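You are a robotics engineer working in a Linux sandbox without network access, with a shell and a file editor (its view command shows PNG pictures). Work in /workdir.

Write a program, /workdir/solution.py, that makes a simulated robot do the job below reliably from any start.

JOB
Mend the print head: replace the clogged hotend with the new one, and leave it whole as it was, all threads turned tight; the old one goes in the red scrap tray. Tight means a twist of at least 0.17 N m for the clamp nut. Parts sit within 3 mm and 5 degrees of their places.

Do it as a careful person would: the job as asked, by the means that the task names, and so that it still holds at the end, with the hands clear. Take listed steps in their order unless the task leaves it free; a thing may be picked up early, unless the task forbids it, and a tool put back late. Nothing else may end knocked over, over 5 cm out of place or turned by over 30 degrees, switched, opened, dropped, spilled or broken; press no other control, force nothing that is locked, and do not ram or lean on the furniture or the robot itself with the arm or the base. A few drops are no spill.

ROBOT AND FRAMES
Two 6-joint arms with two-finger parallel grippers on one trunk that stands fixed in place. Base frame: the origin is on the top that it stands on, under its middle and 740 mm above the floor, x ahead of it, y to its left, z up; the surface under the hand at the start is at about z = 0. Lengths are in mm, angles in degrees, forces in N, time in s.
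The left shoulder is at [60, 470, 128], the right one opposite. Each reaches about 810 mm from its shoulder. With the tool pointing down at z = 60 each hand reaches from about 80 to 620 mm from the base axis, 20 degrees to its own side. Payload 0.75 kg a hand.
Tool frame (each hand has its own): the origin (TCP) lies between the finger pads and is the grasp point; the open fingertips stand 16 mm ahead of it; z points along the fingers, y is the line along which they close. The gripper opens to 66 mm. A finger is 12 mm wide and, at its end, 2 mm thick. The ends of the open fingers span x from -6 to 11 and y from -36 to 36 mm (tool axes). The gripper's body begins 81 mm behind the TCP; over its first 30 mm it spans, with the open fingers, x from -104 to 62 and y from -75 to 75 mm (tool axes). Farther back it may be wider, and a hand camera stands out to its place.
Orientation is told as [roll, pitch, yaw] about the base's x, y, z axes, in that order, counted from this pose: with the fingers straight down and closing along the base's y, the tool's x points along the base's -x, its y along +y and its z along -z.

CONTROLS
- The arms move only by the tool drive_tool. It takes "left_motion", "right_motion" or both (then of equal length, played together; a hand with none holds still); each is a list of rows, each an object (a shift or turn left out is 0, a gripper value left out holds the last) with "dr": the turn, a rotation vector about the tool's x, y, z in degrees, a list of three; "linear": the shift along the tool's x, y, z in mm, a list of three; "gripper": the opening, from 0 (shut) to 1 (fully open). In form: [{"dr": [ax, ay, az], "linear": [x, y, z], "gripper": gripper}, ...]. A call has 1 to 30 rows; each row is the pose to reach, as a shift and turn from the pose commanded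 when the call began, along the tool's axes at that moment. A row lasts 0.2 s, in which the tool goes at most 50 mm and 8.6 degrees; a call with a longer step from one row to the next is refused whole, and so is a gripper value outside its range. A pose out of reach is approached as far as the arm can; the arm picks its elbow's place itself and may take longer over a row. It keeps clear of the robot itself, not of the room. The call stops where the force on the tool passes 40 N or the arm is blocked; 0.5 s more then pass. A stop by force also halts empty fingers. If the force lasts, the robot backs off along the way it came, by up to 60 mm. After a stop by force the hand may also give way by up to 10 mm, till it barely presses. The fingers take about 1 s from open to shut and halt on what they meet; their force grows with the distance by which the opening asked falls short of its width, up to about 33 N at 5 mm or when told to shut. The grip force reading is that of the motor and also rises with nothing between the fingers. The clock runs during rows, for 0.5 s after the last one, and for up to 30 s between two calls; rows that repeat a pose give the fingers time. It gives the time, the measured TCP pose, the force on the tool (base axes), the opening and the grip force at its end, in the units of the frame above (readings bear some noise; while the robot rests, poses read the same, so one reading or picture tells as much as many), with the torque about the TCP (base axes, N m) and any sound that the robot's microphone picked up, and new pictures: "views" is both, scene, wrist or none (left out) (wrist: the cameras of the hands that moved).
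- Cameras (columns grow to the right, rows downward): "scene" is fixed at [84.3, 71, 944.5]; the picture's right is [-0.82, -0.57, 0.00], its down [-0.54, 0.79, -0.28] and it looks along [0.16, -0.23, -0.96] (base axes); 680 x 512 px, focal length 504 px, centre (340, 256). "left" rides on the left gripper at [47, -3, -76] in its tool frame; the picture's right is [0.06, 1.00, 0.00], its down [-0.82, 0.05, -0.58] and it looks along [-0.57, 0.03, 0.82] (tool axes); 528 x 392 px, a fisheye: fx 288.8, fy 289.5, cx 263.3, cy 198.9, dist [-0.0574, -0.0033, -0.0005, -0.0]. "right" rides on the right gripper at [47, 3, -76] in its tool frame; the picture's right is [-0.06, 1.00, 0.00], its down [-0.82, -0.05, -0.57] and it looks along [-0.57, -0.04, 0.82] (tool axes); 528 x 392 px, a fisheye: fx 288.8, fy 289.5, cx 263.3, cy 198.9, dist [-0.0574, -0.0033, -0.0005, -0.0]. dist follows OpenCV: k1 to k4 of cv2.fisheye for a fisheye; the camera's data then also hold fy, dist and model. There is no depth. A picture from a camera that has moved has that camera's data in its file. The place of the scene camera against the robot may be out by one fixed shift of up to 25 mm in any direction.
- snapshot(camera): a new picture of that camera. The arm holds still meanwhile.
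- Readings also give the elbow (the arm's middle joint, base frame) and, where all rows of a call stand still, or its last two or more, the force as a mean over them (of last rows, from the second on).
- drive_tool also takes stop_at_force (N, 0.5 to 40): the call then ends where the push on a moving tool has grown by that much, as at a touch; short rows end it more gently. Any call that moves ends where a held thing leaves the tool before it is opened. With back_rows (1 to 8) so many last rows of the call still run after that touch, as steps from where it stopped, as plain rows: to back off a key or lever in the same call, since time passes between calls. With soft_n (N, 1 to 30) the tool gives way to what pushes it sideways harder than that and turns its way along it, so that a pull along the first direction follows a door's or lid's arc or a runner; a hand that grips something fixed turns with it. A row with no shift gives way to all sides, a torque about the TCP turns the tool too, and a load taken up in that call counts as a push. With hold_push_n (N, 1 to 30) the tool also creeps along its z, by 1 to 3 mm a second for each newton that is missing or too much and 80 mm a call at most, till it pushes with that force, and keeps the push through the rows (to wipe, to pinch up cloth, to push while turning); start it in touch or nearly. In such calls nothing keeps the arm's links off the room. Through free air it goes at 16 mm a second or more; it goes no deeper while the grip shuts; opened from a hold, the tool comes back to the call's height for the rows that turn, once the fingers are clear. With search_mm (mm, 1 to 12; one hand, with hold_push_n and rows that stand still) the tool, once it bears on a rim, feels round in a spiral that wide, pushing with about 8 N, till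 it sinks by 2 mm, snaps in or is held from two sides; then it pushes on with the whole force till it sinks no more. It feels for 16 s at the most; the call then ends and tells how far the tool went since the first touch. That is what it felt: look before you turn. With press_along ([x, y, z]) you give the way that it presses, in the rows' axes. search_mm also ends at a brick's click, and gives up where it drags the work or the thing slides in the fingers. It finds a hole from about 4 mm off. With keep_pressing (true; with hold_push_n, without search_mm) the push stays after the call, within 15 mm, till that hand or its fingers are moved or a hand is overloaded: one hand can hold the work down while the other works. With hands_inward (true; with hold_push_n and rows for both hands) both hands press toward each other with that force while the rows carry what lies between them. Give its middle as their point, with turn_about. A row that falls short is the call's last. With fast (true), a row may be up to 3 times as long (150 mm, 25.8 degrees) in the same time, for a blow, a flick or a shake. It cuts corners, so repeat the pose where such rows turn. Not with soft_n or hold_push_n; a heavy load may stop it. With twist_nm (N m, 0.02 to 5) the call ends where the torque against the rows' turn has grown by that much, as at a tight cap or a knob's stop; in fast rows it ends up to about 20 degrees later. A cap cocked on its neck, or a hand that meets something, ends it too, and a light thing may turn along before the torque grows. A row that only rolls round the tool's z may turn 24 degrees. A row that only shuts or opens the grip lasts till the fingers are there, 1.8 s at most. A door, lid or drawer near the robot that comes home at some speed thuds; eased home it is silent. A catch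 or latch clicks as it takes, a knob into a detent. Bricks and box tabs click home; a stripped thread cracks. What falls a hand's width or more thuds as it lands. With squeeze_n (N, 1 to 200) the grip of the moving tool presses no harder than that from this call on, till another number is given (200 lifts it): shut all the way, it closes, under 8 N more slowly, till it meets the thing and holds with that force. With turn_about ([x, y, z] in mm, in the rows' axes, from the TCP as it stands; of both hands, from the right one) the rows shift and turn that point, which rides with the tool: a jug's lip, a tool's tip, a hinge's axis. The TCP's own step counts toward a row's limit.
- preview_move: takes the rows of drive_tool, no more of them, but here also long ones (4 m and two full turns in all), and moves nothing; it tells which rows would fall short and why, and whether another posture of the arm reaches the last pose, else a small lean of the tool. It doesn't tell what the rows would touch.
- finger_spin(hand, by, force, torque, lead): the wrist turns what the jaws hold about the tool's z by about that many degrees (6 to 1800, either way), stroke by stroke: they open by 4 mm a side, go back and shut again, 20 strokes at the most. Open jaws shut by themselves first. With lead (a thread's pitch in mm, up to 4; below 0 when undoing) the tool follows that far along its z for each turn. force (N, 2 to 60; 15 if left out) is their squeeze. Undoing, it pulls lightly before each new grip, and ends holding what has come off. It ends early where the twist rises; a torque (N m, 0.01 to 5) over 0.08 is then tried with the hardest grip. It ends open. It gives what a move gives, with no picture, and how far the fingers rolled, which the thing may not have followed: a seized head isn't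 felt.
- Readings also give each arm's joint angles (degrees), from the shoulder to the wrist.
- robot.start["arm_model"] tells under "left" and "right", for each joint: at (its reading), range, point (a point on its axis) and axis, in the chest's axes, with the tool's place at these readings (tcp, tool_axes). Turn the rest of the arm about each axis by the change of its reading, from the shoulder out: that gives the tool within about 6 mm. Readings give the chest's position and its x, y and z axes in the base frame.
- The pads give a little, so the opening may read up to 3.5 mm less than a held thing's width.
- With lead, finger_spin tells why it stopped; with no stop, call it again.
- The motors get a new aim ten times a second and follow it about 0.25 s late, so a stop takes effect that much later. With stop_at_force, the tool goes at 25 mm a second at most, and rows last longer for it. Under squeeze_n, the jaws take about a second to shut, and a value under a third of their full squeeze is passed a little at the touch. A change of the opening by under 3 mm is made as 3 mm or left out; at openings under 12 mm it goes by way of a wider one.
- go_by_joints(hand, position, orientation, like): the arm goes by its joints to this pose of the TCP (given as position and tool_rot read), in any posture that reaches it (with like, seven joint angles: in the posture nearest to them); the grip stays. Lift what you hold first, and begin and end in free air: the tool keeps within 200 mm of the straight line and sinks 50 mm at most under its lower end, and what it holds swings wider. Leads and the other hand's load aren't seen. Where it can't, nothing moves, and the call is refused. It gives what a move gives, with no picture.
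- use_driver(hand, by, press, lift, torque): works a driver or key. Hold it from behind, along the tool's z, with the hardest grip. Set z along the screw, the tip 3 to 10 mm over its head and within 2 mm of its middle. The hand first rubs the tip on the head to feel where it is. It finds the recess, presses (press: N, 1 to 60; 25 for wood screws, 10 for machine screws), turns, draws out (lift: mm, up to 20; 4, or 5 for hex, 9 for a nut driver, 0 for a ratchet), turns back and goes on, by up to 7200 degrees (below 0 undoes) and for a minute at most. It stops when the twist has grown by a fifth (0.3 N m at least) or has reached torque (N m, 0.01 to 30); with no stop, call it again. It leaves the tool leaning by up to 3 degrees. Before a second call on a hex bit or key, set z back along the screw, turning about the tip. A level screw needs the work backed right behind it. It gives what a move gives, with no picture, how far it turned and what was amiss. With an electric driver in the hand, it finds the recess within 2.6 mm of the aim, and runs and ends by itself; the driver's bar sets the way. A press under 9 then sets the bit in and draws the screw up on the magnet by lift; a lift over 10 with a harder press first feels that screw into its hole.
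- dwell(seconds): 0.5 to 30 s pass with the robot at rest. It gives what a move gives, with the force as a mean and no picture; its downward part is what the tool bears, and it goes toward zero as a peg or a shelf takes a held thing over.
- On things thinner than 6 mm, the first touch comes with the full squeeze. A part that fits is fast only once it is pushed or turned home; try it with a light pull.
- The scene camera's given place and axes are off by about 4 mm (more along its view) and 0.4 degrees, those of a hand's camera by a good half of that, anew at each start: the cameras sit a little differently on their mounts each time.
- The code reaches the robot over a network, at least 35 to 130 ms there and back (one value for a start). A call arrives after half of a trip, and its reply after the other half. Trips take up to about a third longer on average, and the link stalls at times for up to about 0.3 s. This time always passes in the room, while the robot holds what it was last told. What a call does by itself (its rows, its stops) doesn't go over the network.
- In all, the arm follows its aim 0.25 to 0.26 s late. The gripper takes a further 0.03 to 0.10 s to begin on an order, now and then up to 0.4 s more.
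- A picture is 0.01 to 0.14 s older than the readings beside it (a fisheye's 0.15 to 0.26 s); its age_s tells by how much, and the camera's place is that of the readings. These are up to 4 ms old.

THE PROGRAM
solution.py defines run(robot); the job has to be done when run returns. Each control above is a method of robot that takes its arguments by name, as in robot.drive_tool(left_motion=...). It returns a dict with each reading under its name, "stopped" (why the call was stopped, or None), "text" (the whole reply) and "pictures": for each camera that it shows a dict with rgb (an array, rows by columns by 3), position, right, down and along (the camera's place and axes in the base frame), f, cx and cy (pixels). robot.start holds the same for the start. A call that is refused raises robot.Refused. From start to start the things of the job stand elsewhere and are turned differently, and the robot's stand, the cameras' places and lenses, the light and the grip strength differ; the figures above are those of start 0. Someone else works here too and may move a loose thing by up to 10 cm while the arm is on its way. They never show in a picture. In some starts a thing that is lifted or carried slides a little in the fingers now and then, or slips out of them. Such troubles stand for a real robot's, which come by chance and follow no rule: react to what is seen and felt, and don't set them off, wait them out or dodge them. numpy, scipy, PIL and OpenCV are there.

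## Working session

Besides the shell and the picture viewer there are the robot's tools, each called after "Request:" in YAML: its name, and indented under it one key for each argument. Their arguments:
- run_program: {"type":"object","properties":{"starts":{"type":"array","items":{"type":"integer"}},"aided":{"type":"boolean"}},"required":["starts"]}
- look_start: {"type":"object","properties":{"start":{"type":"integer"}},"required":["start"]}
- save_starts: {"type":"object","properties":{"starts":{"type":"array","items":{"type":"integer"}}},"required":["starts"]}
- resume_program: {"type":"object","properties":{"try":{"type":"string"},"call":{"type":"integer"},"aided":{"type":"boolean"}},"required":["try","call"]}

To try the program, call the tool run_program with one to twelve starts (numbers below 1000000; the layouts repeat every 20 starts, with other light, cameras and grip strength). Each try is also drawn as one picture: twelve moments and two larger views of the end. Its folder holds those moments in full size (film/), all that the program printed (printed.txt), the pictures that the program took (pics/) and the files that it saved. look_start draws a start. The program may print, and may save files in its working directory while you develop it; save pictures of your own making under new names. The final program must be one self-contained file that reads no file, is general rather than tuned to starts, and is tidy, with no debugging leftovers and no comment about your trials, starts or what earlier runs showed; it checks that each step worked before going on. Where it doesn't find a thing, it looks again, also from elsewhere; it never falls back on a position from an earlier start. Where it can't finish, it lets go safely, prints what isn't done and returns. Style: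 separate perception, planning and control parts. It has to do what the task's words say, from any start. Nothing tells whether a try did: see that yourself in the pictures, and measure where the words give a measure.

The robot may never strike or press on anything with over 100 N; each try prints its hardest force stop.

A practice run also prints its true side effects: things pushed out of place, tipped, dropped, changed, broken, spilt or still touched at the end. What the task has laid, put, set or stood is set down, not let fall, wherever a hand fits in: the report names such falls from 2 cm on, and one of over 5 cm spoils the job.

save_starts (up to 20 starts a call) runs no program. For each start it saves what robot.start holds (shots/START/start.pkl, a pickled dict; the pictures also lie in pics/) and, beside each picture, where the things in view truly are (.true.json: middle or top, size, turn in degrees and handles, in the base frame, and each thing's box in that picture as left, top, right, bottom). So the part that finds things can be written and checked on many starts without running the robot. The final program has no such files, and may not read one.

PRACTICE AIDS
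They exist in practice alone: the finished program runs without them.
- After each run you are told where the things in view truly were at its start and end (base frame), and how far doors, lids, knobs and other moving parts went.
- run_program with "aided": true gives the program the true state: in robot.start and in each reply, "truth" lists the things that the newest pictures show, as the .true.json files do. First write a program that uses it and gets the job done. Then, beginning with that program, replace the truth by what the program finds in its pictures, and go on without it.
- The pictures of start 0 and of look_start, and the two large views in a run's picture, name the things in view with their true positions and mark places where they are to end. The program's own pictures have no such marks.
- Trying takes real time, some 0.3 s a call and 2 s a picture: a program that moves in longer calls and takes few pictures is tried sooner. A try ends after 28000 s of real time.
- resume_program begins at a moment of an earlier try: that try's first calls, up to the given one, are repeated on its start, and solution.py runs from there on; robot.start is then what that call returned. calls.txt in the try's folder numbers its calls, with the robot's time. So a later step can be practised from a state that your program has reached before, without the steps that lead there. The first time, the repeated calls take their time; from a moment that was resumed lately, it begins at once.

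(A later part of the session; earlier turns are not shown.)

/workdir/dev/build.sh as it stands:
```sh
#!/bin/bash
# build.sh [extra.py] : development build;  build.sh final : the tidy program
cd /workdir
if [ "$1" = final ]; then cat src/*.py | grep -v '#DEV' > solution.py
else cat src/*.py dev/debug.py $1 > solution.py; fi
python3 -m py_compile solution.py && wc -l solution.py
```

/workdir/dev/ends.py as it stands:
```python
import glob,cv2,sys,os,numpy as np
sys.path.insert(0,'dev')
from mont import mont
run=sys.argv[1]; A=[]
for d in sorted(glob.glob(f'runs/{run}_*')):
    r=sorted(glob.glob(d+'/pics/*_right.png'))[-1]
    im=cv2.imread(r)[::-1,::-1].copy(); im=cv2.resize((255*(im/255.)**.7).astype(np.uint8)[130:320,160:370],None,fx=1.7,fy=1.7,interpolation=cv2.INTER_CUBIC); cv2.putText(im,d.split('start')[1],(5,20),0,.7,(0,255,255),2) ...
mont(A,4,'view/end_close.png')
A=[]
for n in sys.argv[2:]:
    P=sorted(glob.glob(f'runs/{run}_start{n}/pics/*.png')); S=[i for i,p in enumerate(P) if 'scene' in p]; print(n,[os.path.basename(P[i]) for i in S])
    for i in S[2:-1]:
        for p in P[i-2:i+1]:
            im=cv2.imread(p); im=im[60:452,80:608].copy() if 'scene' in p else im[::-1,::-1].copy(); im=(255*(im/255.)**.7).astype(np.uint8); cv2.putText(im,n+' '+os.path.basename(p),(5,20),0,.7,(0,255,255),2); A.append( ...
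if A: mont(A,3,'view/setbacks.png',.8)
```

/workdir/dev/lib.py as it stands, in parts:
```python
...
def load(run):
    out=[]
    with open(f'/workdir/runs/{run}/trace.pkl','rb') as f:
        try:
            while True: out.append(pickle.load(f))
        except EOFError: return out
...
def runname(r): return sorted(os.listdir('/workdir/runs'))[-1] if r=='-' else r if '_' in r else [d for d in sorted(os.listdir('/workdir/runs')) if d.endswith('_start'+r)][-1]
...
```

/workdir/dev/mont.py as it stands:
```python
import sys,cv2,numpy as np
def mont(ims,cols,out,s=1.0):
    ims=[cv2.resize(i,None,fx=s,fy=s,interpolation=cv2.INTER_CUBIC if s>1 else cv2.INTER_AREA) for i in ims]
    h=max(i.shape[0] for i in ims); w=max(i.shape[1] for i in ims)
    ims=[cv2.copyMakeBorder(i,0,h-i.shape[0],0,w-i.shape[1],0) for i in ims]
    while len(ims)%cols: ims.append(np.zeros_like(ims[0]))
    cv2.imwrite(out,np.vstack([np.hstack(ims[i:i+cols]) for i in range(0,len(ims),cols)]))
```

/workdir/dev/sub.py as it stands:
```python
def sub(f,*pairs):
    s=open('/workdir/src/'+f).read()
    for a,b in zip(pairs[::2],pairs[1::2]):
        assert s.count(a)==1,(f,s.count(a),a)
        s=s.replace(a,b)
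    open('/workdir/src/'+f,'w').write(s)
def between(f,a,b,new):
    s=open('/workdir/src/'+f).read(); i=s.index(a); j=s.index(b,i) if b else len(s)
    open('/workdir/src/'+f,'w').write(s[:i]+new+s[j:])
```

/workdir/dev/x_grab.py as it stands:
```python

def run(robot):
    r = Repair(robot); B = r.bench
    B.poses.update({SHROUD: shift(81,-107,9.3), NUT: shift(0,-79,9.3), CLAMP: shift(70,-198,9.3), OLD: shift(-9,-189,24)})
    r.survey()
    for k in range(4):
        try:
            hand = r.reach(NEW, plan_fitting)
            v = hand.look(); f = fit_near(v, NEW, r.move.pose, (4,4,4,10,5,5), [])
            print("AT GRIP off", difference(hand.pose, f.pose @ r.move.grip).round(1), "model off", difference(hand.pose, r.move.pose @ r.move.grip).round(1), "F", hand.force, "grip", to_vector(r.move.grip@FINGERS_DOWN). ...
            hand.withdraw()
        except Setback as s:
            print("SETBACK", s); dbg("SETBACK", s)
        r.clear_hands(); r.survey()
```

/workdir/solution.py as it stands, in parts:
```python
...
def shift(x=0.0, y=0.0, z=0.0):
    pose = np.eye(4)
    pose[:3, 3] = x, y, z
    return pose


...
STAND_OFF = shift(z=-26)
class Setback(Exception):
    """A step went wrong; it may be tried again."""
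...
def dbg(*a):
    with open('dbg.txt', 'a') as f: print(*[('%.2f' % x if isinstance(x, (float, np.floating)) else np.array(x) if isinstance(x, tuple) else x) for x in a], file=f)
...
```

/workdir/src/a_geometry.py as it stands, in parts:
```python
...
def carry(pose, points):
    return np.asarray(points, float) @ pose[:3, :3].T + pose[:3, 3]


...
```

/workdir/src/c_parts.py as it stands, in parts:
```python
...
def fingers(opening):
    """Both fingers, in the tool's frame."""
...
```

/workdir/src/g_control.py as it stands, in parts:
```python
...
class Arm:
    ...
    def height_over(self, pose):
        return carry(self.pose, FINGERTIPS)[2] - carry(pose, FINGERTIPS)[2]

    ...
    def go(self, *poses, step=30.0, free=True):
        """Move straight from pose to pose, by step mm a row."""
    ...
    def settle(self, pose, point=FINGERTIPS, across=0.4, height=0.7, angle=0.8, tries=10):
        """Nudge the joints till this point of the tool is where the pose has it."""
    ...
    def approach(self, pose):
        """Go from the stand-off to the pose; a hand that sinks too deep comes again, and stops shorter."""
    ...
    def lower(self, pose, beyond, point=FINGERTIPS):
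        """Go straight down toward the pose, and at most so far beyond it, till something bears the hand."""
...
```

Request:
resume_program:
  try: "040_start939"
  call: 299

```text
start 939: the program crashed; ended at 429 s after 6 calls; force stops 0; side effects: none; picture: runs/044_start939/film.png
truly, at the start (base frame, mm): new hotend middle [85.0, 30.0, 11.0], turned 6.0 degrees; hotend clamp middle [240.0, -105.0, 38.0], turned -90.0 degrees; clamp nut middle [240.0, -123.0, 52.0], turned -90.0 degrees; fan shroud middle [209.0, -105.0, 37.0], turned -90.0 degrees; clogged hotend middle [215.0, -105.0, 31.0], turned -90.0 degrees; red scrap tray top [230.0, -295.0, 13.0], turned -90.0 degrees; yellow towel middle [325.0, 389.0, 25.0], its own corners [[355.0, 489.0, 8.0], [255.0, 408.0, 1.0], [299.0, 268.0, 3.0], [374.0, 436.0, 15.0]], 20% lying open; red scrap tray middle [230.0, -295.0, 20.0], turned -90.0 degrees; print head leaflet middle [549.0, -210.0, 133.0], turned -85.0 degrees; print head carriage middle [247.0, -105.0, 30.0], turned -90.0 degrees; repair kit board middle [270.0, -105.0, 8.0], turned -90.0 degrees
truly, at the end (base frame, mm): new hotend middle [85.0, 30.0, 11.0], turned 6.0 degrees; hotend clamp middle [310.0, -303.0, 16.0], turned -91.0 degrees; clamp nut middle [240.0, -184.0, 16.0], turned -169.0 degrees; fan shroud middle [321.0, -212.0, 31.0], turned -90.0 degrees; clogged hotend middle [229.0, -291.0, 24.0], turned -90.0 degrees; red scrap tray top [230.0, -294.0, 13.0], turned -90.0 degrees; yellow towel middle [325.0, 389.0, 25.0], its own corners [[355.0, 489.0, 8.0], [255.0, 408.0, 1.0], [299.0, 268.0, 3.0], [374.0, 436.0, 15.0]], 20% lying open; red scrap tray middle [230.0, -294.0, 20.0], turned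 -90.0 degrees; print head leaflet middle [549.0, -210.0, 133.0], turned -85.0 degrees; print head carriage middle [246.0, -105.0, 30.0], turned -90.0 degrees; repair kit board middle [269.0, -104.0, 8.0], turned -90.0 degrees
 11.08],
       [ 0.  ,  0.  ,  0.  ,  1.  ]]), array([[-0.94,  0.  , -0.34,  9.61],
       [ 0.16,  0.88, -0.44,  5.69],
       [ 0.3 , -0.47, -0.83, 10.71],
       [ 0.  ,  0.  ,  0.  ,  1.  ]]), array([[ 0.94, -0.  ,  0.34, -5.61],
       [-0.16, -0.88,  0.44, -5.69],
       [ 0.3 , -0.47, -0.83, 10.71],
       [ 0.  ,  0.  ,  0.  ,  1.  ]]), array([[-0.94,  0.  , -0.34,  9.61],
       [-0.16,  0.88,  0.44, -5.69],
       [ 0.3 ,  0.47, -0.83, 10.71],
       [ 0.  ,  0.  ,  0.  ,  1.  ]]), array([[ 0.94, -0.  ,  0.34, -5.61],
       [ 0.16, -0.88, -0.44,  5.69],
       [ 0.3 ,  0.47, -0.83, 10.71],
       [ 0.  ,  0.  ,  0.  ,  1.  ]]), array([[-0.94,  0.  , -0.34,  9.61],
       [ 0.18,  0.85, -0.5 ,  6.43],
       [ 0.29, -0.53, -0.8 , 10.29],
       [ 0.  ,  0.  ,  0.  ,  1.  ]]), array([[ 0.94, -0.  ,  0.34, -5.61],
       [-0.18, -0.85,  0.5 , -6.43],
       [ 0.29, -0.53, -0.8 , 10.29],
       [ 0.  ,  0.  ,  0.  ,  1.  ]]), array([[-0.94,  0.  , -0.34,  9.61],
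       [-0.18,  0.85,  0.5 , -6.43],
       [ 0.29,  0.53, -0.8 , 10.29],
       [ 0.  ,  0.  ,  0.  ,  1.  ]]), array([[ 0.94, -0.  ,  0.34, -5.61],
       [ 0.18, -0.85, -0.5 ,  6.43],
       [ 0.29,  0.53, -0.8 , 10.29],
       [ 0.  ,  0.  ,  0.  ,  1.  ]]), array([[-0.94,  0.  , -0.34,  9.61],
       [ 0.2 ,  0.81, -0.55,  7.13],
       [ 0.28, -0.59, -0.76,  9.81],
       [ 0.  ,  0.  ,  0.  ,  1.  ]]), array([[ 0.94, -0.  ,  0.34, -5.61],
       [-0.2 , -0.81,  0.55, -7.13],
       [ 0.28, -0.59, -0.76,  9.81],
       [ 0.  ,  0.  ,  0.  ,  1.  ]]), array([[-0.94,  0.  , -0.34,  9.61],
       [-0.2 ,  0.81,  0.55, -7.13],
       [ 0.28,  0.59, -0.76,  9.81],
       [ 0.  ,  0.  ,  0.  ,  1.  ]]), array([[ 0.94, -0.  ,  0.34, -5.61],
       [ 0.2 , -0.81, -0.55,  7.13],
       [ 0.28,  0.59, -0.76,  9.81],
       [ 0.  ,  0.  ,  0.  ,  1.  ]]), array([[-0.94,  0.  , -0.34,  9.61],
       [ 0.22,  0.77, -0.6 ,  7.8 ],
       [ 0.26, -0.64, -0.72,  9.29],
       [ 0.  ,  0.  ,  0.  ,  1.  ]]), array([[ 0.94, -0.  ,  0.34, -5.61],
       [-0.22, -0.77,  0.6 , -7.8 ],
       [ 0.26, -0.64, -0.72,  9.29],
       [ 0.  ,  0.  ,  0.  ,  1.  ]]), array([[-0.94,  0.  , -0.34,  9.61],
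       [-0.22,  0.77,  0.6 , -7.8 ],
       [ 0.26,  0.64, -0.72,  9.29],
       [ 0.  ,  0.  ,  0.  ,  1.  ]]), array([[ 0.94, -0.  ,  0.34, -5.61],
       [ 0.22, -0.77, -0.6 ,  7.8 ],
       [ 0.26,  0.64, -0.72,  9.29],
       [ 0.  ,  0.  ,  0.  ,  1.  ]])], slack=(4, 4, 3, 25, 5, 6), sight=inf, clarity=1.0)
```

```bash
cd /workdir && d=$(ls runs | tail -1); grep -v "merits\|mount" runs/$d/dbg.txt | grep "settle\|reach\|SETB\|DEEP" | cut -c1-90; python3 - <<'EOF'
exec(open('/workdir/dev/lib.py').read())
T=[t for t in load(runname('-')) if t['kind']=='drive' and t['side']=='right']
for t in T:
    if t['pose'][2,3]<33: print(t['reply']['time'],t['pose'][:3,3].round(1),(t['cmd']-t['q']).round(1),t['reply']['right_contact_force'],round(carry(t['pose'],fingers(33).corners)[:,2].min(),1))
EOF
```

```text
SETBACK no hand can get at the new hotend
```

```bash
cd /workdir && sed -i 's/hand = r.reach(NEW, plan_fitting)/r.find(NEW); hand = r.reach(NEW, lambda *s: plan_fitting(*s) or plan_relaying(*s))/' dev/x_grab.py; dev/build.sh dev/x_grab.py; cat > dev/t_grab.py <<'EOF'
exec(open('/workdir/dev/lib.py').read())
T=[t for t in load(runname('-')) if t['kind']=='drive']
for t in T:
    if t['pose'][2,3]<float(sys.argv[1]): print(t['reply']['time'],t['pose'][:3,3].round(1),t['reply'][t['side']+'_contact_force'],round(carry(t['pose'],fingers(33).corners)[:,2].min(),1))
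EOF
```

```text
2053 solution.py
```

Request:
resume_program:
  try: "040_start939"
  call: 299

```text
start 939: the program ran to its end; ended at 615 s after 110 calls; force stops 0; side effects: none; picture: runs/045_start939/film.png
truly, at the start (base frame, mm): new hotend middle [85.0, 30.0, 11.0], turned 6.0 degrees; hotend clamp middle [240.0, -105.0, 38.0], turned -90.0 degrees; clamp nut middle [240.0, -123.0, 52.0], turned -90.0 degrees; fan shroud middle [209.0, -105.0, 37.0], turned -90.0 degrees; clogged hotend middle [215.0, -105.0, 31.0], turned -90.0 degrees; red scrap tray top [230.0, -295.0, 13.0], turned -90.0 degrees; yellow towel middle [325.0, 389.0, 25.0], its own corners [[355.0, 489.0, 8.0], [255.0, 408.0, 1.0], [299.0, 268.0, 3.0], [374.0, 436.0, 15.0]], 20% lying open; red scrap tray middle [230.0, -295.0, 20.0], turned -90.0 degrees; print head leaflet middle [549.0, -210.0, 133.0], turned -85.0 degrees; print head carriage middle [247.0, -105.0, 30.0], turned -90.0 degrees; repair kit board middle [270.0, -105.0, 8.0], turned -90.0 degrees
truly, at the end (base frame, mm): new hotend middle [85.0, 30.0, 11.0], turned 6.0 degrees; hotend clamp middle [310.0, -303.0, 16.0], turned -91.0 degrees; clamp nut middle [240.0, -184.0, 16.0], turned -169.0 degrees; fan shroud middle [321.0, -212.0, 31.0], turned -90.0 degrees; clogged hotend middle [229.0, -291.0, 24.0], turned -90.0 degrees; red scrap tray top [230.0, -294.0, 13.0], turned -90.0 degrees; yellow towel middle [325.0, 389.0, 25.0], its own corners [[355.0, 489.0, 8.0], [255.0, 408.0, 1.0], [299.0, 268.0, 3.0], [374.0, 436.0, 15.0]], 20% lying open; red scrap tray middle [230.0, -294.0, 20.0], turned -90.0 degrees; print head leaflet middle [549.0, -210.0, 133.0], turned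 -85.0 degrees; print head carriage middle [246.0, -105.0, 30.0], turned -90.0 degrees; repair kit board middle [269.0, -104.0, 8.0], turned -90.0 degrees
AT GRIP off [ 0.4 -0.2 -0.4  0.6  0.1  0.1] model off [-0.  -0.3  0.3  0.3 -0.2  0.1] F [ 0.1 -0.1 -0.1] grip [ 7.  0. 11.  0. -5.  0.]
AT GRIP off [ 0.8  0.5 -0.9  0.2  3.   0.1] model off [ 0.3  0.3 -0.   0.  -0.2  0.1] F [ 0.1 -1.4  1.8] grip [ 7.  1. 11. -4. -5.  0.]
AT GRIP off [ 2.1 -0.3 -1.2 -0.4  1.7 -0.6] model off [ 1.6 -0.2 -0.5 -0.3 -0.1 -0.5] F [ 1.9 -3.1  9.2] grip [ 7.  0. 11.  0. -5.  0.]
AT GRIP off [-0.5 -0.7 -1.  -0.1  0.1 -0.3] model off [-0.1 -0.5 -0.7 -0.1 -0.1 -0.5] F [0.3 0.4 1.7] grip [ 7.  0. 11.  0. -5.  0.]
```

```bash
cd /workdir && d=$(ls runs | tail -1); grep -v "merits\|mount" runs/$d/dbg.txt | grep "spot new\|reach\|SETB\|DEEP" | cut -c1-80; python3 dev/t_grab.py 33
```

```text
  spot new hotend 0.53 47.03 [-154.8   134.68   11.86  -19.36  -24.78   93.69]
reach new hotend right [-155.27  139.18   26.02    1.69   -1.37   96.26] to [45.
  spot new hotend 0.60 334.97 [-155.38  134.52   10.91    9.11    8.73   95.01]
  spot new hotend 0.60 401.12 [-155.87  134.11   11.47    8.55    9.26   95.2 ]
  spot new hotend 0.50 40.82 [-154.85  134.87   11.49    7.7     8.28   95.74]
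reach new hotend right [-154.41  141.95   22.67    8.86    1.16   95.58] to [-18
  spot new hotend 0.59 350.45 [-155.36  134.43   11.04   10.96   11.15   94.97]
  spot new hotend 0.60 409.69 [-155.62  134.58   12.09   11.95   12.29   94.81]
  spot new hotend 0.50 45.11 [-154.94  134.62   12.08    9.49    7.86   96.15]
reach new hotend right [-154.36  141.44   23.42   10.67    0.73   95.87] to [-18
  spot new hotend 0.58 321.25 [-155.41  134.34   11.27   10.54   10.74   94.94]
  spot new hotend 0.62 406.25 [-155.59  134.44   11.86    9.92   10.79   94.99]
  spot new hotend 0.50 42.98 [-154.89  134.68   11.85    8.61    7.97   96.02]
reach new hotend right [-154.4   141.61   23.11    9.79    0.85   95.79] to [-18
  spot new hotend 0.59 337.85 [-155.49  134.58   11.     10.48   10.32   94.85]
  spot new hotend 0.61 404.11 [-155.83  134.33   11.79    9.82   10.48   95.07]
  spot new hotend 0.50 43.34 [-154.89  134.69   11.79    8.67    7.87   96.05]
466.1 [-154.8  140.6   22.8] [0.7, 0.7, 1.2] 2.8
466.9 [-154.6  140.6   22.4] [-0.3, -0.2, -1.1] 2.4
467.6 [-154.6  140.6   22.4] [0.2, -1.2, -0.8] 2.4
468.4 [-153.9  141.7   22.5] [0.6, 2.0, -0.3] 2.4
469.2 [-153.1  141.2   22.4] [0.2, 0.9, -0.6] 2.4
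470.0 [-153.   141.1   22.4] [-0.9, -0.5, 0.3] 2.4
470.7 [-154.4  141.    22.7] [0.1, -0.1, -0.1] 2.7
514.3 [-153.1  142.4   26. ] [0.7, 0.4, 1.5] 5.9
515.1 [-152.9  141.8   23.9] [-0.8, -1.2, -0.4] 3.9
515.9 [-153.7  142.1   24. ] [-0.1, 0.2, 1.0] 4.0
516.6 [-153.7  141.9   23.1] [0.1, -1.4, 1.8] 3.1
558.8 [-152.   141.4   22.3] [1.0, -2.8, 8.3] 1.8
559.6 [-152.1  141.3   22.3] [1.0, 1.1, 3.9] 1.8
560.4 [-152.1  141.3   22.3] [0.7, -5.6, 7.0] 1.8
561.1 [-152.1  141.4   22.3] [1.2, -4.1, 8.2] 1.8
561.9 [-152.1  141.4   22.3] [1.3, -3.6, 7.7] 1.8
562.7 [-152.1  141.4   22.3] [2.3, -2.9, 9.2] 1.8
563.5 [-152.1  141.4   22.3] [1.9, -3.1, 9.2] 1.8
605.1 [-153.1  140.    22.1] [1.3, -1.6, 7.7] 1.6
605.9 [-153.2  139.9   22.2] [-0.1, -0.5, -0.3] 1.7
606.7 [-154.2  141.    22. ] [0.3, 0.4, 1.7] 1.6
```

```bash
cd /workdir && python3 - <<'EOF'
exec(open('/workdir/dev/sub.py').read())
between('g_control.py','    def approach(self, pose):','    def lower(self','''    def approach(self, pose):
        """Go from the stand-off to the pose; a hand that sinks too deep or touches down comes again, less far."""
        for short, shallow in ((1, 0.0), (4, 0.8), (7, 1.6)):
            self.settle(pose @ shift(z=-24), across=1.2, height=3, angle=1.5)
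            try:
                self.go(pose @ shift(z=-short), step=8)
                self.settle(pose @ shift(z=-shallow), across=0.6, height=1.0, tries=6)
                if self.height_over(pose) > -2:
                    return
            except Setback:
                if self.height_over(pose) > 2:
                    raise
            dbg("  TOO DEEP", self.height_over(pose))  #DEV
            self.go(pose @ STAND_OFF, step=8)
        raise Setback(f"the {self.side} hand sinks too deep")

''')
EOF
dev/build.sh final && awk 'length>120' solution.py | wc -l; grep -c "dbg\|DEV" solution.py; cp solution.py old/final_046.py; diff old/final_037.py solution.py | wc -l; rm -rf runs/039_*/pics runs/04[1-5]_*/trace.pkl
```

```text
1953 solution.py
0
0
22
```

Request:
run_program:
  starts: [5019,5114,5239,5354,5403,5509,5615,5707,5812,5916,6001,6117]

```text
start 5019: the program ran to its end; ended at 740 s after 595 calls; force stops 0; side effects: none; picture: runs/046_start5019/film.png
truly, at the start (base frame, mm): new hotend middle [85.0, 30.0, 11.0], turned 6.0 degrees; hotend clamp middle [240.0, -105.0, 38.0], turned -90.0 degrees; clamp nut middle [240.0, -123.0, 52.0], turned -90.0 degrees; fan shroud middle [209.0, -105.0, 37.0], turned -90.0 degrees; clogged hotend middle [215.0, -105.0, 31.0], turned -90.0 degrees; red scrap tray top [230.0, -295.0, 13.0], turned -90.0 degrees; yellow towel middle [325.0, 389.0, 25.0], its own corners [[355.0, 489.0, 8.0], [255.0, 408.0, 1.0], [299.0, 268.0, 3.0], [374.0, 436.0, 15.0]], 20% lying open; red scrap tray middle [230.0, -295.0, 20.0], turned -90.0 degrees; print head leaflet middle [549.0, -210.0, 133.0], turned -85.0 degrees; print head carriage middle [247.0, -105.0, 30.0], turned -90.0 degrees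; repair kit board middle [270.0, -105.0, 8.0], turned -90.0 degrees
truly, at the end (base frame, mm): new hotend middle [217.0, -102.0, 31.0], turned -92.0 degrees; hotend clamp middle [242.0, -103.0, 38.0], turned -90.0 degrees; clamp nut middle [242.0, -121.0, 52.0], turned 47.0 degrees; fan shroud middle [211.0, -103.0, 37.0], turned -90.0 degrees; clogged hotend middle [233.0, -289.0, 24.0], turned -90.0 degrees; red scrap tray top [231.0, -293.0, 13.0], turned -90.0 degrees; yellow towel middle [325.0, 389.0, 25.0], its own corners [[355.0, 489.0, 8.0], [255.0, 408.0, 1.0], [299.0, 268.0, 3.0], [374.0, 436.0, 15.0]], 20% lying open; red scrap tray middle [231.0, -293.0, 20.0], turned -90.0 degrees; print head leaflet middle [549.0, -210.0, 133.0], turned -85.0 degrees; print head carriage middle [249.0, -103.0, 30.0], turned -90.0 degrees; repair kit board middle [272.0, -102.0, 8.0], turned -90.0 degrees
The print head is mended.

start 5114: the program ran to its end; ended at 705 s after 556 calls; force stops 0; side effects: none; picture: runs/046_start5114/film.png
truly, at the start (base frame, mm): new hotend middle [217.0, 94.0, 24.0], turned -85.0 degrees; hotend clamp middle [240.0, -105.0, 38.0], turned -90.0 degrees; clamp nut middle [240.0, -123.0, 52.0], turned -90.0 degrees; fan shroud middle [209.0, -105.0, 37.0], turned -90.0 degrees; clogged hotend middle [215.0, -105.0, 31.0], turned -90.0 degrees; red scrap tray top [230.0, -295.0, 13.0], turned -90.0 degrees; print head carriage middle [247.0, -105.0, 30.0], turned -90.0 degrees; repair kit board middle [270.0, -105.0, 8.0], turned -90.0 degrees; red scrap tray middle [230.0, -295.0, 20.0], turned -90.0 degrees; print head leaflet middle [546.0, -222.0, 133.0], turned -86.0 degrees; yellow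 towel middle [325.0, 389.0, 25.0], its own corners [[355.0, 489.0, 8.0], [255.0, 408.0, 1.0], [299.0, 268.0, 3.0], [374.0, 436.0, 15.0]], 20% lying open
truly, at the end (base frame, mm): new hotend middle [215.0, -106.0, 31.0], turned -90.0 degrees; hotend clamp middle [240.0, -106.0, 38.0], turned -89.0 degrees; clamp nut middle [239.0, -124.0, 52.0], turned 24.0 degrees; fan shroud middle [208.0, -106.0, 37.0], turned -90.0 degrees; clogged hotend middle [231.0, -300.0, 24.0], turned -90.0 degrees; red scrap tray top [230.0, -296.0, 13.0], turned -90.0 degrees; red scrap tray middle [230.0, -296.0, 20.0], turned -90.0 degrees; print head leaflet middle [546.0, -222.0, 133.0], turned -86.0 degrees; print head carriage middle [247.0, -106.0, 30.0], turned -90.0 degrees; repair kit board middle [270.0, -106.0, 8.0], turned -90.0 degrees
The print head is mended.

start 5239: the program ran to its end; ended at 775 s after 585 calls; force stops 0; side effects: none; picture: runs/046_start5239/film.png
truly, at the start (base frame, mm): new hotend middle [85.0, 30.0, 11.0], turned 6.0 degrees; hotend clamp middle [240.0, -105.0, 38.0], turned -90.0 degrees; clamp nut middle [240.0, -123.0, 52.0], turned -90.0 degrees; fan shroud middle [209.0, -105.0, 37.0], turned -90.0 degrees; clogged hotend middle [215.0, -105.0, 31.0], turned -90.0 degrees; red scrap tray top [230.0, -295.0, 13.0], turned -90.0 degrees; yellow towel middle [325.0, 389.0, 25.0], its own corners [[355.0, 489.0, 8.0], [255.0, 408.0, 1.0], [299.0, 268.0, 3.0], [374.0, 436.0, 15.0]], 20% lying open; red scrap tray middle [230.0, -295.0, 20.0], turned -90.0 degrees; print head leaflet middle [549.0, -210.0, 133.0], turned -85.0 degrees; print head carriage middle [247.0, -105.0, 30.0], turned -90.0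 degrees; repair kit board middle [270.0, -105.0, 8.0], turned -90.0 degrees
truly, at the end (base frame, mm): new hotend middle [214.0, -106.0, 31.0], turned -92.0 degrees; hotend clamp middle [239.0, -107.0, 38.0], turned -91.0 degrees; clamp nut middle [239.0, -124.0, 52.0], turned 51.0 degrees; fan shroud middle [208.0, -106.0, 37.0], turned -90.0 degrees; clogged hotend middle [229.0, -299.0, 24.0], turned -89.0 degrees; red scrap tray top [230.0, -296.0, 13.0], turned -90.0 degrees; yellow towel middle [325.0, 389.0, 25.0], its own corners [[355.0, 489.0, 8.0], [255.0, 408.0, 1.0], [299.0, 268.0, 3.0], [374.0, 436.0, 15.0]], 20% lying open; red scrap tray middle [230.0, -296.0, 20.0], turned -90.0 degrees; print head leaflet middle [549.0, -210.0, 133.0], turned -85.0 degrees; print head carriage middle [247.0, -106.0, 30.0], turned -90.0 degrees; repair kit board middle [269.0, -106.0, 8.0], turned -90.0 degrees
The print head is mended.

start 5354: the program ran to its end; ended at 765 s after 622 calls; force stops 0; side effects: none; picture: runs/046_start5354/film.png
truly, at the start (base frame, mm): new hotend middle [217.0, 94.0, 24.0], turned -85.0 degrees; hotend clamp middle [240.0, -105.0, 38.0], turned -90.0 degrees; clamp nut middle [240.0, -123.0, 52.0], turned -90.0 degrees; fan shroud middle [209.0, -105.0, 37.0], turned -90.0 degrees; clogged hotend middle [215.0, -105.0, 31.0], turned -90.0 degrees; red scrap tray top [230.0, -295.0, 13.0], turned -90.0 degrees; print head carriage middle [247.0, -105.0, 30.0], turned -90.0 degrees; repair kit board middle [270.0, -105.0, 8.0], turned -90.0 degrees; red scrap tray middle [230.0, -295.0, 20.0], turned -90.0 degrees; print head leaflet middle [546.0, -222.0, 133.0], turned -86.0 degrees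; yellow towel middle [325.0, 389.0, 25.0], its own corners [[355.0, 489.0, 8.0], [255.0, 408.0, 1.0], [299.0, 268.0, 3.0], [374.0, 436.0, 15.0]], 20% lying open
truly, at the end (base frame, mm): new hotend middle [215.0, -103.0, 31.0], turned -91.0 degrees; hotend clamp middle [240.0, -103.0, 38.0], turned -91.0 degrees; clamp nut middle [240.0, -121.0, 52.0], turned 54.0 degrees; fan shroud middle [209.0, -103.0, 37.0], turned -90.0 degrees; clogged hotend middle [232.0, -294.0, 24.0], turned -91.0 degrees; red scrap tray top [231.0, -291.0, 13.0], turned -90.0 degrees; yellow towel middle [325.0, 389.0, 25.0], its own corners [[355.0, 489.0, 8.0], [255.0, 408.0, 1.0], [299.0, 268.0, 3.0], [374.0, 436.0, 15.0]], 20% lying open; red scrap tray middle [231.0, -291.0, 20.0], turned -90.0 degrees; print head leaflet middle [546.0, -222.0, 133.0], turned -86.0 degrees; print head carriage middle [248.0, -103.0, 30.0], turned -90.0 degrees; repair kit board middle [270.0, -103.0, 8.0], turned -90.0 degrees
The print head is mended.

start 5403: the program ran to its end; ended at 845 s after 627 calls; force stops 0; side effects: none; picture: runs/046_start5403/film.png
truly, at the start (base frame, mm): new hotend middle [147.0, -16.0, 14.0], turned 95.0 degrees; hotend clamp middle [240.0, -105.0, 38.0], turned -90.0 degrees; clamp nut middle [240.0, -123.0, 52.0], turned -90.0 degrees; fan shroud middle [209.0, -105.0, 37.0], turned -90.0 degrees; clogged hotend middle [215.0, -105.0, 31.0], turned -90.0 degrees; red scrap tray top [230.0, -295.0, 13.0], turned -90.0 degrees; yellow towel middle [325.0, 389.0, 25.0], its own corners [[355.0, 489.0, 8.0], [255.0, 408.0, 1.0], [299.0, 268.0, 3.0], [374.0, 436.0, 15.0]], 20% lying open; red scrap tray middle [230.0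, -295.0, 20.0], turned -90.0 degrees; print head leaflet middle [551.0, -250.0, 133.0], turned -90.0 degrees; print head carriage middle [247.0, -105.0, 30.0], turned -90.0 degrees; repair kit board middle [270.0, -105.0, 8.0], turned -90.0 degrees
truly, at the end (base frame, mm): new hotend middle [215.0, -104.0, 31.0], turned -90.0 degrees; hotend clamp middle [241.0, -104.0, 38.0], turned -91.0 degrees; clamp nut middle [241.0, -122.0, 52.0], turned 56.0 degrees; fan shroud middle [210.0, -104.0, 37.0], turned -90.0 degrees; clogged hotend middle [232.0, -291.0, 24.0], turned -90.0 degrees; red scrap tray top [231.0, -294.0, 13.0], turned -90.0 degrees; yellow towel middle [325.0, 389.0, 25.0], its own corners [[355.0, 489.0, 8.0], [255.0, 408.0, 1.0], [299.0, 268.0, 3.0], [374.0, 436.0, 15.0]], 20% lying open; red scrap tray middle [231.0, -294.0, 20.0], turned -90.0 degrees; print head leaflet middle [551.0, -250.0, 133.0], turned -90.0 degrees; print head carriage middle [249.0, -104.0, 30.0], turned -90.0 degrees; repair kit board middle [271.0, -104.0, 8.0], turned -90.0 degrees
The print head is mended.

start 5509: the program ran to its end; ended at 983 s after 667 calls; force stops 0; side effects: none; picture: runs/046_start5509/film.png
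truly, at the start (base frame, mm): new hotend middle [189.0, 210.0, 20.0], turned -33.0 degrees; hotend clamp middle [240.0, -5.0, 38.0], turned -90.0 degrees; clamp nut middle [240.0, -23.0, 52.0], turned -90.0 degrees; fan shroud middle [209.0, -5.0, 37.0], turned -90.0 degrees; clogged hotend middle [215.0, -5.0, 31.0], turned -90.0 degrees; red scrap tray top [230.0, -195.0, 13.0], turned -90.0 degrees; print head leaflet middle [493.0, -216.0, 133.0], turned -90.0 degrees; red scrap tray middle [230.0, -195.0, 20.0], turned -90.0 degrees; print head carriage middle [247.0, -5.0, 30.0], turned -90.0 degrees; repair kit board middle [270.0, -5.0, 8.0], turned -90.0 degrees; yellow towel middle [325.0, 489.0, 25.0], its own corners [[355.0, 589.0, 8.0], [255.0, 508.0, 1.0], [299.0, 368.0, 3.0], [374.0, 536.0, 15.0]], 20% lying open
truly, at the end (base frame, mm): new hotend middle [215.0, -3.0, 31.0], turned 93.0 degrees; hotend clamp middle [240.0, -4.0, 38.0], turned -89.0 degrees; clamp nut middle [240.0, -21.0, 52.0], turned 54.0 degrees; fan shroud middle [209.0, -3.0, 37.0], turned -90.0 degrees; clogged hotend middle [232.0, -197.0, 24.0], turned -90.0 degrees; red scrap tray top [231.0, -192.0, 13.0], turned -90.0 degrees; yellow towel middle [325.0, 489.0, 25.0], its own corners [[355.0, 589.0, 8.0], [255.0, 508.0, 1.0], [299.0, 368.0, 3.0], [374.0, 536.0, 15.0]], 20% lying open; red scrap tray middle [231.0, -192.0, 20.0], turned -90.0 degrees; print head leaflet middle [493.0, -216.0, 133.0], turned -90.0 degrees
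Setback: the new hotend is not where it was expected.
The print head is mended.

start 5615: the program ran to its end; ended at 806 s after 610 calls; force stops 0; side effects: none; picture: runs/046_start5615/film.png
truly, at the start (base frame, mm): new hotend middle [241.0, 90.0, 22.0], turned 40.0 degrees; hotend clamp middle [240.0, -105.0, 38.0], turned -90.0 degrees; clamp nut middle [240.0, -123.0, 52.0], turned -90.0 degrees; fan shroud middle [209.0, -105.0, 37.0], turned -90.0 degrees; clogged hotend middle [215.0, -105.0, 31.0], turned -90.0 degrees; red scrap tray top [230.0, -295.0, 13.0], turned -90.0 degrees; print head carriage middle [247.0, -105.0, 30.0], turned -90.0 degrees; repair kit board middle [270.0, -105.0, 8.0], turned -90.0 degrees; red scrap tray middle [230.0, -295.0, 20.0], turned -90.0 degrees; print head leaflet middle [537.0, -227.0, 133.0], turned -90.0 degrees; yellow towel middle [325.0, 389.0, 25.0], its own corners [[355.0, 489.0, 8.0], [255.0, 408.0, 1.0], [299.0, 268.0, 3.0], [374.0, 436.0, 15.0]], 20% lying open
truly, at the end (base frame, mm): new hotend middle [215.0, -104.0, 31.0], turned -90.0 degrees; hotend clamp middle [240.0, -104.0, 38.0], turned -90.0 degrees; clamp nut middle [240.0, -122.0, 52.0], turned 46.0 degrees; fan shroud middle [209.0, -104.0, 37.0], turned -90.0 degrees; clogged hotend middle [231.0, -290.0, 24.0], turned -89.0 degrees; red scrap tray top [230.0, -293.0, 13.0], turned -90.0 degrees; red scrap tray middle [230.0, -293.0, 20.0], turned -90.0 degrees; print head leaflet middle [537.0, -227.0, 133.0], turned -90.0 degrees; print head carriage middle [248.0, -104.0, 30.0], turned -90.0 degrees; repair kit board middle [270.0, -104.0, 8.0], turned -90.0 degrees
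The print head is mended.

start 5707: the program ran to its end; ended at 762 s after 592 calls; force stops 0; side effects: none; picture: runs/046_start5707/film.png
truly, at the start (base frame, mm): new hotend middle [224.0, -18.0, 20.0], turned -56.0 degrees; hotend clamp middle [240.0, -105.0, 38.0], turned -90.0 degrees; clamp nut middle [240.0, -123.0, 52.0], turned -90.0 degrees; fan shroud middle [209.0, -105.0, 37.0], turned -90.0 degrees; clogged hotend middle [215.0, -105.0, 31.0], turned -90.0 degrees; red scrap tray top [230.0, -295.0, 13.0], turned -90.0 degrees; yellow towel middle [325.0, 389.0, 25.0], its own corners [[355.0, 489.0, 8.0], [255.0, 408.0, 1.0], [299.0, 268.0, 3.0], [374.0, 436.0, 15.0]], 20% lying open; red scrap tray middle [230.0, -295.0, 20.0], turned -90.0 degrees; print head leaflet middle [544.0, -219.0, 133.0], turned -87.0 degrees; print head carriage middle [247.0, -105.0, 30.0], turned -90.0 degrees; repair kit board middle [270.0, -105.0, 8.0], turned -90.0 degrees
truly, at the end (base frame, mm): new hotend middle [215.0, -104.0, 31.0], turned -90.0 degrees; hotend clamp middle [240.0, -104.0, 38.0], turned -89.0 degrees; clamp nut middle [240.0, -122.0, 52.0], turned 53.0 degrees; fan shroud middle [209.0, -104.0, 37.0], turned -90.0 degrees; clogged hotend middle [231.0, -290.0, 24.0], turned -90.0 degrees; red scrap tray top [231.0, -293.0, 13.0], turned -90.0 degrees; yellow towel middle [325.0, 389.0, 25.0], its own corners [[355.0, 489.0, 8.0], [255.0, 408.0, 1.0], [299.0, 268.0, 3.0], [374.0, 436.0, 15.0]], 20% lying open; red scrap tray middle [231.0, -293.0, 20.0], turned -90.0 degrees; print head leaflet middle [544.0, -219.0, 133.0], turned -87.0 degrees; print head carriage middle [248.0, -104.0, 30.0], turned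 -90.0 degrees; repair kit board middle [270.0, -103.0, 8.0], turned -90.0 degrees
The print head is mended.

start 5812: the program ran to its end; ended at 911 s after 725 calls; force stops 0; side effects: none; picture: runs/046_start5812/film.png
truly, at the start (base frame, mm): new hotend middle [198.0, 102.0, 11.0], turned -1.0 degrees; hotend clamp middle [290.0, -55.0, 38.0], turned -90.0 degrees; clamp nut middle [290.0, -73.0, 52.0], turned -90.0 degrees; fan shroud middle [259.0, -55.0, 37.0], turned -90.0 degrees; clogged hotend middle [265.0, -55.0, 31.0], turned -90.0 degrees; red scrap tray top [280.0, -245.0, 13.0], turned -90.0 degrees; print head carriage middle [297.0, -55.0, 30.0], turned -90.0 degrees; repair kit board middle [320.0, -55.0, 8.0], turned -90.0 degrees; red scrap tray middle [280.0, -245.0, 20.0], turned -90.0 degrees; print head leaflet middle [550.0, -257.0, 133.0], turned -90.0 degrees; yellow towel middle [375.0, 439.0, 25.0], its own corners [[405.0, 539.0, 8.0], [305.0, 458.0, 1.0], [349.0, 318.0, 3.0], [424.0, 486.0, 15.0]], 20% lying open
truly, at the end (base frame, mm): new hotend middle [267.0, -53.0, 31.0], turned 92.0 degrees; hotend clamp middle [292.0, -53.0, 38.0], turned -90.0 degrees; clamp nut middle [291.0, -71.0, 52.0], turned 49.0 degrees; fan shroud middle [260.0, -53.0, 37.0], turned -90.0 degrees; clogged hotend middle [282.0, -248.0, 24.0], turned -90.0 degrees; red scrap tray top [281.0, -243.0, 13.0], turned -90.0 degrees; yellow towel middle [375.0, 439.0, 25.0], its own corners [[405.0, 539.0, 8.0], [305.0, 458.0, 1.0], [349.0, 318.0, 3.0], [424.0, 486.0, 15.0]], 20% lying open; red scrap tray middle [281.0, -243.0, 20.0], turned -90.0 degrees; print head leaflet middle [550.0, -257.0, 133.0], turned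 -90.0 degrees
The print head is mended.

start 5916: the program ran to its end; ended at 844 s after 635 calls; force stops 0; side effects: none; picture: runs/046_start5916/film.png
truly, at the start (base frame, mm): new hotend middle [137.0, 99.0, 20.0], turned 155.0 degrees; hotend clamp middle [190.0, -55.0, 38.0], turned -90.0 degrees; clamp nut middle [190.0, -73.0, 52.0], turned -90.0 degrees; fan shroud middle [159.0, -55.0, 37.0], turned -90.0 degrees; clogged hotend middle [165.0, -55.0, 31.0], turned -90.0 degrees; red scrap tray top [180.0, -245.0, 13.0], turned -90.0 degrees; print head carriage middle [197.0, -55.0, 30.0], turned -90.0 degrees; repair kit board middle [220.0, -55.0, 8.0], turned -90.0 degrees; print head leaflet middle [455.0, -247.0, 133.0], turned -87.0 degrees; red scrap tray middle [180.0, -245.0, 20.0], turned -90.0 degrees
truly, at the end (base frame, mm): new hotend middle [165.0, -57.0, 31.0], turned -90.0 degrees; hotend clamp middle [190.0, -57.0, 38.0], turned -90.0 degrees; clamp nut middle [190.0, -74.0, 52.0], turned 29.0 degrees; fan shroud middle [159.0, -56.0, 37.0], turned -90.0 degrees; clogged hotend middle [181.0, -249.0, 24.0], turned -90.0 degrees; red scrap tray top [181.0, -245.0, 13.0], turned -90.0 degrees; yellow towel middle [275.0, 439.0, 25.0], its own corners [[305.0, 539.0, 8.0], [205.0, 458.0, 1.0], [249.0, 318.0, 3.0], [324.0, 486.0, 15.0]], 20% lying open; red scrap tray middle [181.0, -245.0, 20.0], turned -90.0 degrees; print head leaflet middle [455.0, -247.0, 133.0], turned -87.0 degrees
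The print head is mended.

start 6001: the program ran to its end; ended at 752 s after 551 calls; force stops 0; side effects: none; picture: runs/046_start6001/film.png
truly, at the start (base frame, mm): new hotend middle [126.0, -4.0, 11.0], turned 25.0 degrees; hotend clamp middle [290.0, -55.0, 38.0], turned -90.0 degrees; clamp nut middle [290.0, -73.0, 52.0], turned -90.0 degrees; fan shroud middle [259.0, -55.0, 37.0], turned -90.0 degrees; clogged hotend middle [265.0, -55.0, 31.0], turned -90.0 degrees; red scrap tray top [280.0, -245.0, 13.0], turned -90.0 degrees; print head carriage middle [297.0, -55.0, 30.0], turned -90.0 degrees; repair kit board middle [320.0, -55.0, 8.0], turned -90.0 degrees; red scrap tray middle [280.0, -245.0, 20.0], turned -90.0 degrees; print head leaflet middle [582.0, -219.0, 133.0], turned -91.0 degrees; yellow towel middle [375.0, 439.0, 25.0], its own corners [[405.0, 539.0, 8.0], [305.0, 458.0, 1.0], [349.0, 318.0, 3.0], [424.0, 486.0, 15.0]], 20% lying open
truly, at the end (base frame, mm): new hotend middle [264.0, -56.0, 31.0], turned -90.0 degrees; hotend clamp middle [288.0, -56.0, 38.0], turned -90.0 degrees; clamp nut middle [289.0, -74.0, 52.0], turned 41.0 degrees; fan shroud middle [258.0, -56.0, 37.0], turned -90.0 degrees; clogged hotend middle [279.0, -251.0, 24.0], turned -90.0 degrees; red scrap tray top [279.0, -247.0, 13.0], turned -90.0 degrees; yellow towel middle [375.0, 439.0, 25.0], its own corners [[405.0, 539.0, 8.0], [305.0, 458.0, 1.0], [349.0, 318.0, 3.0], [424.0, 486.0, 15.0]], 20% lying open; red scrap tray middle [279.0, -247.0, 20.0], turned -90.0 degrees; print head leaflet middle [582.0, -219.0, 133.0], turned -91.0 degrees
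The print head is mended.

start 6117: the program ran to its end; ended at 1025 s after 714 calls; force stops 0; side effects: none; picture: runs/046_start6117/film.png
truly, at the start (base frame, mm): new hotend middle [263.0, 171.0, 20.0], turned 92.0 degrees; hotend clamp middle [290.0, -55.0, 38.0], turned -90.0 degrees; clamp nut middle [290.0, -73.0, 52.0], turned -90.0 degrees; fan shroud middle [259.0, -55.0, 37.0], turned -90.0 degrees; clogged hotend middle [265.0, -55.0, 31.0], turned -90.0 degrees; red scrap tray top [280.0, -245.0, 13.0], turned -90.0 degrees; red scrap tray middle [280.0, -245.0, 20.0], turned -90.0 degrees; print head carriage middle [298.0, -55.0, 30.0], turned -90.0 degrees; repair kit board middle [320.0, -55.0, 8.0], turned -90.0 degrees; print head leaflet middle [610.0, -182.0, 133.0], turned -95.0 degrees; yellow towel middle [375.0, 439.0, 25.0], its own corners [[405.0, 539.0, 8.0], [305.0, 458.0, 1.0], [349.0, 318.0, 3.0], [424.0, 486.0, 15.0]], 20% lying open
truly, at the end (base frame, mm): new hotend middle [267.0, -52.0, 31.0], turned -91.0 degrees; hotend clamp middle [291.0, -52.0, 38.0], turned -89.0 degrees; clamp nut middle [292.0, -70.0, 52.0], turned 47.0 degrees; fan shroud middle [261.0, -52.0, 37.0], turned -90.0 degrees; clogged hotend middle [281.0, -237.0, 24.0], turned -90.0 degrees; red scrap tray top [281.0, -242.0, 13.0], turned -90.0 degrees; yellow towel middle [375.0, 439.0, 25.0], its own corners [[405.0, 539.0, 8.0], [305.0, 458.0, 1.0], [349.0, 318.0, 3.0], [424.0, 486.0, 15.0]], 20% lying open; red scrap tray middle [281.0, -242.0, 20.0], turned -90.0 degrees
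Setback: the left arm was stopped: stopped in row 14 (left hand): the held thing left the tool; the commanded pose is now the measured one.
The print head is mended.
```

```bash
cd /workdir && sed -i 's/P\[i-2:i+1\]/P[i-3:i+1]/; s/mont(A,3,.view\/setbacks.png.,.8)/mont(A,4,"view\/setbacks.png",.7)/' dev/ends.py && python3 dev/ends.py 046 5509 6117; cmp solution.py runs/046_start6117/solution.py && echo "solution.py is the file that was run"
```

```text
5509 ['000_scene.png', '006_scene.png', '336_scene.png', '721_scene.png']
6117 ['000_scene.png', '007_scene.png', '320_scene.png', '769_scene.png']
solution.py is the file that was run
```

View /workdir/view/end_close.png

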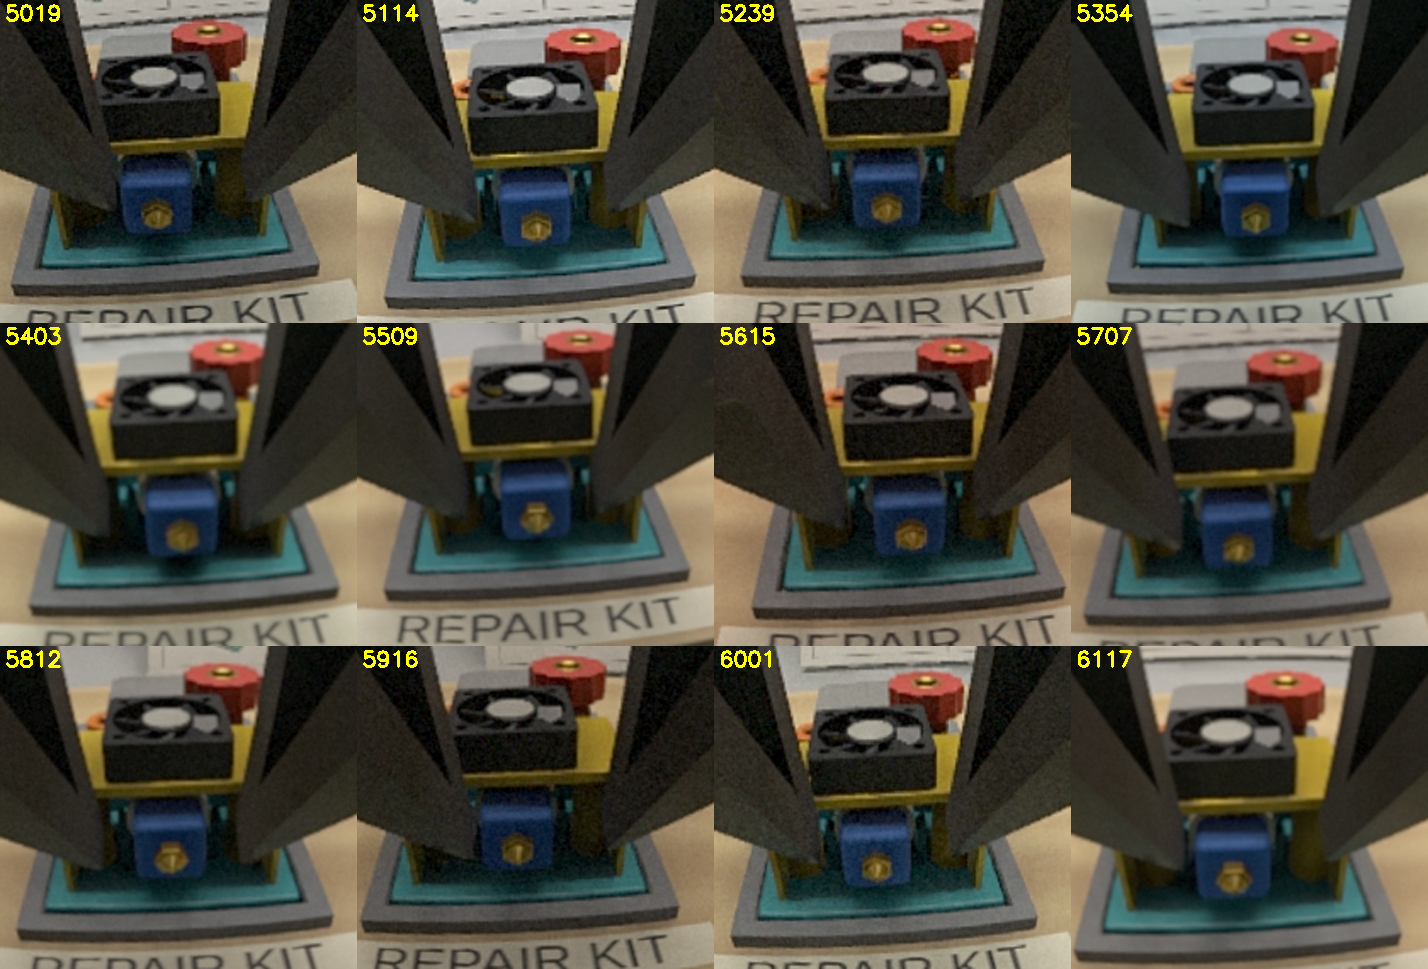

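View /workdir/view/setbacks.png

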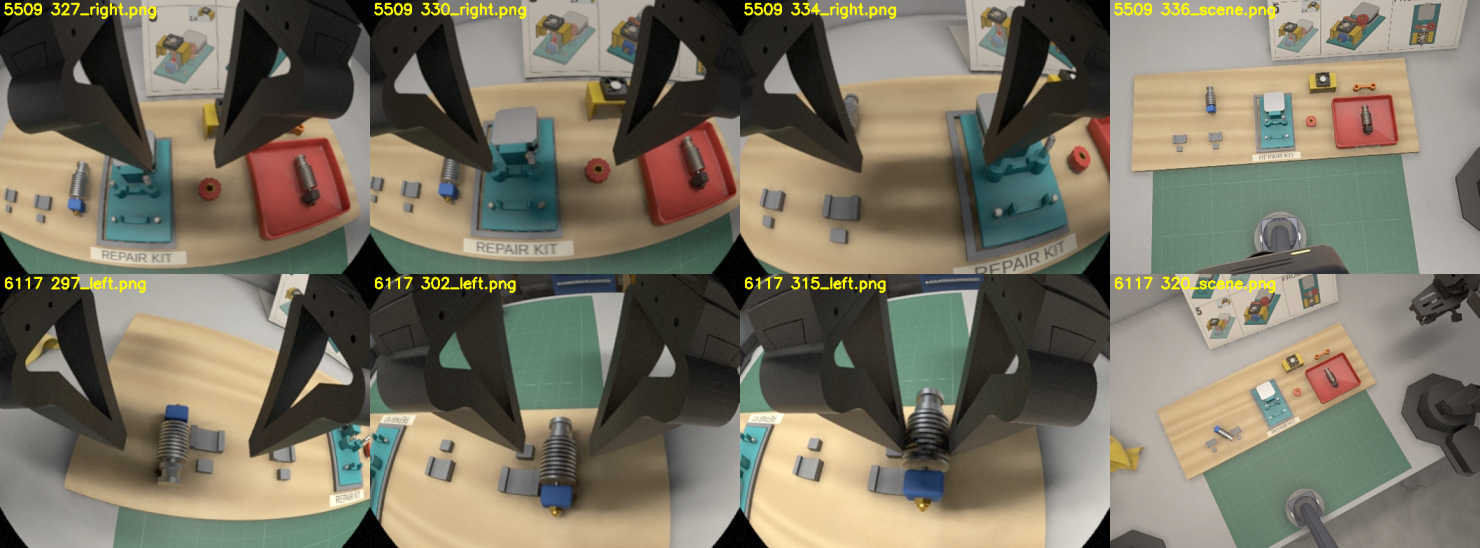

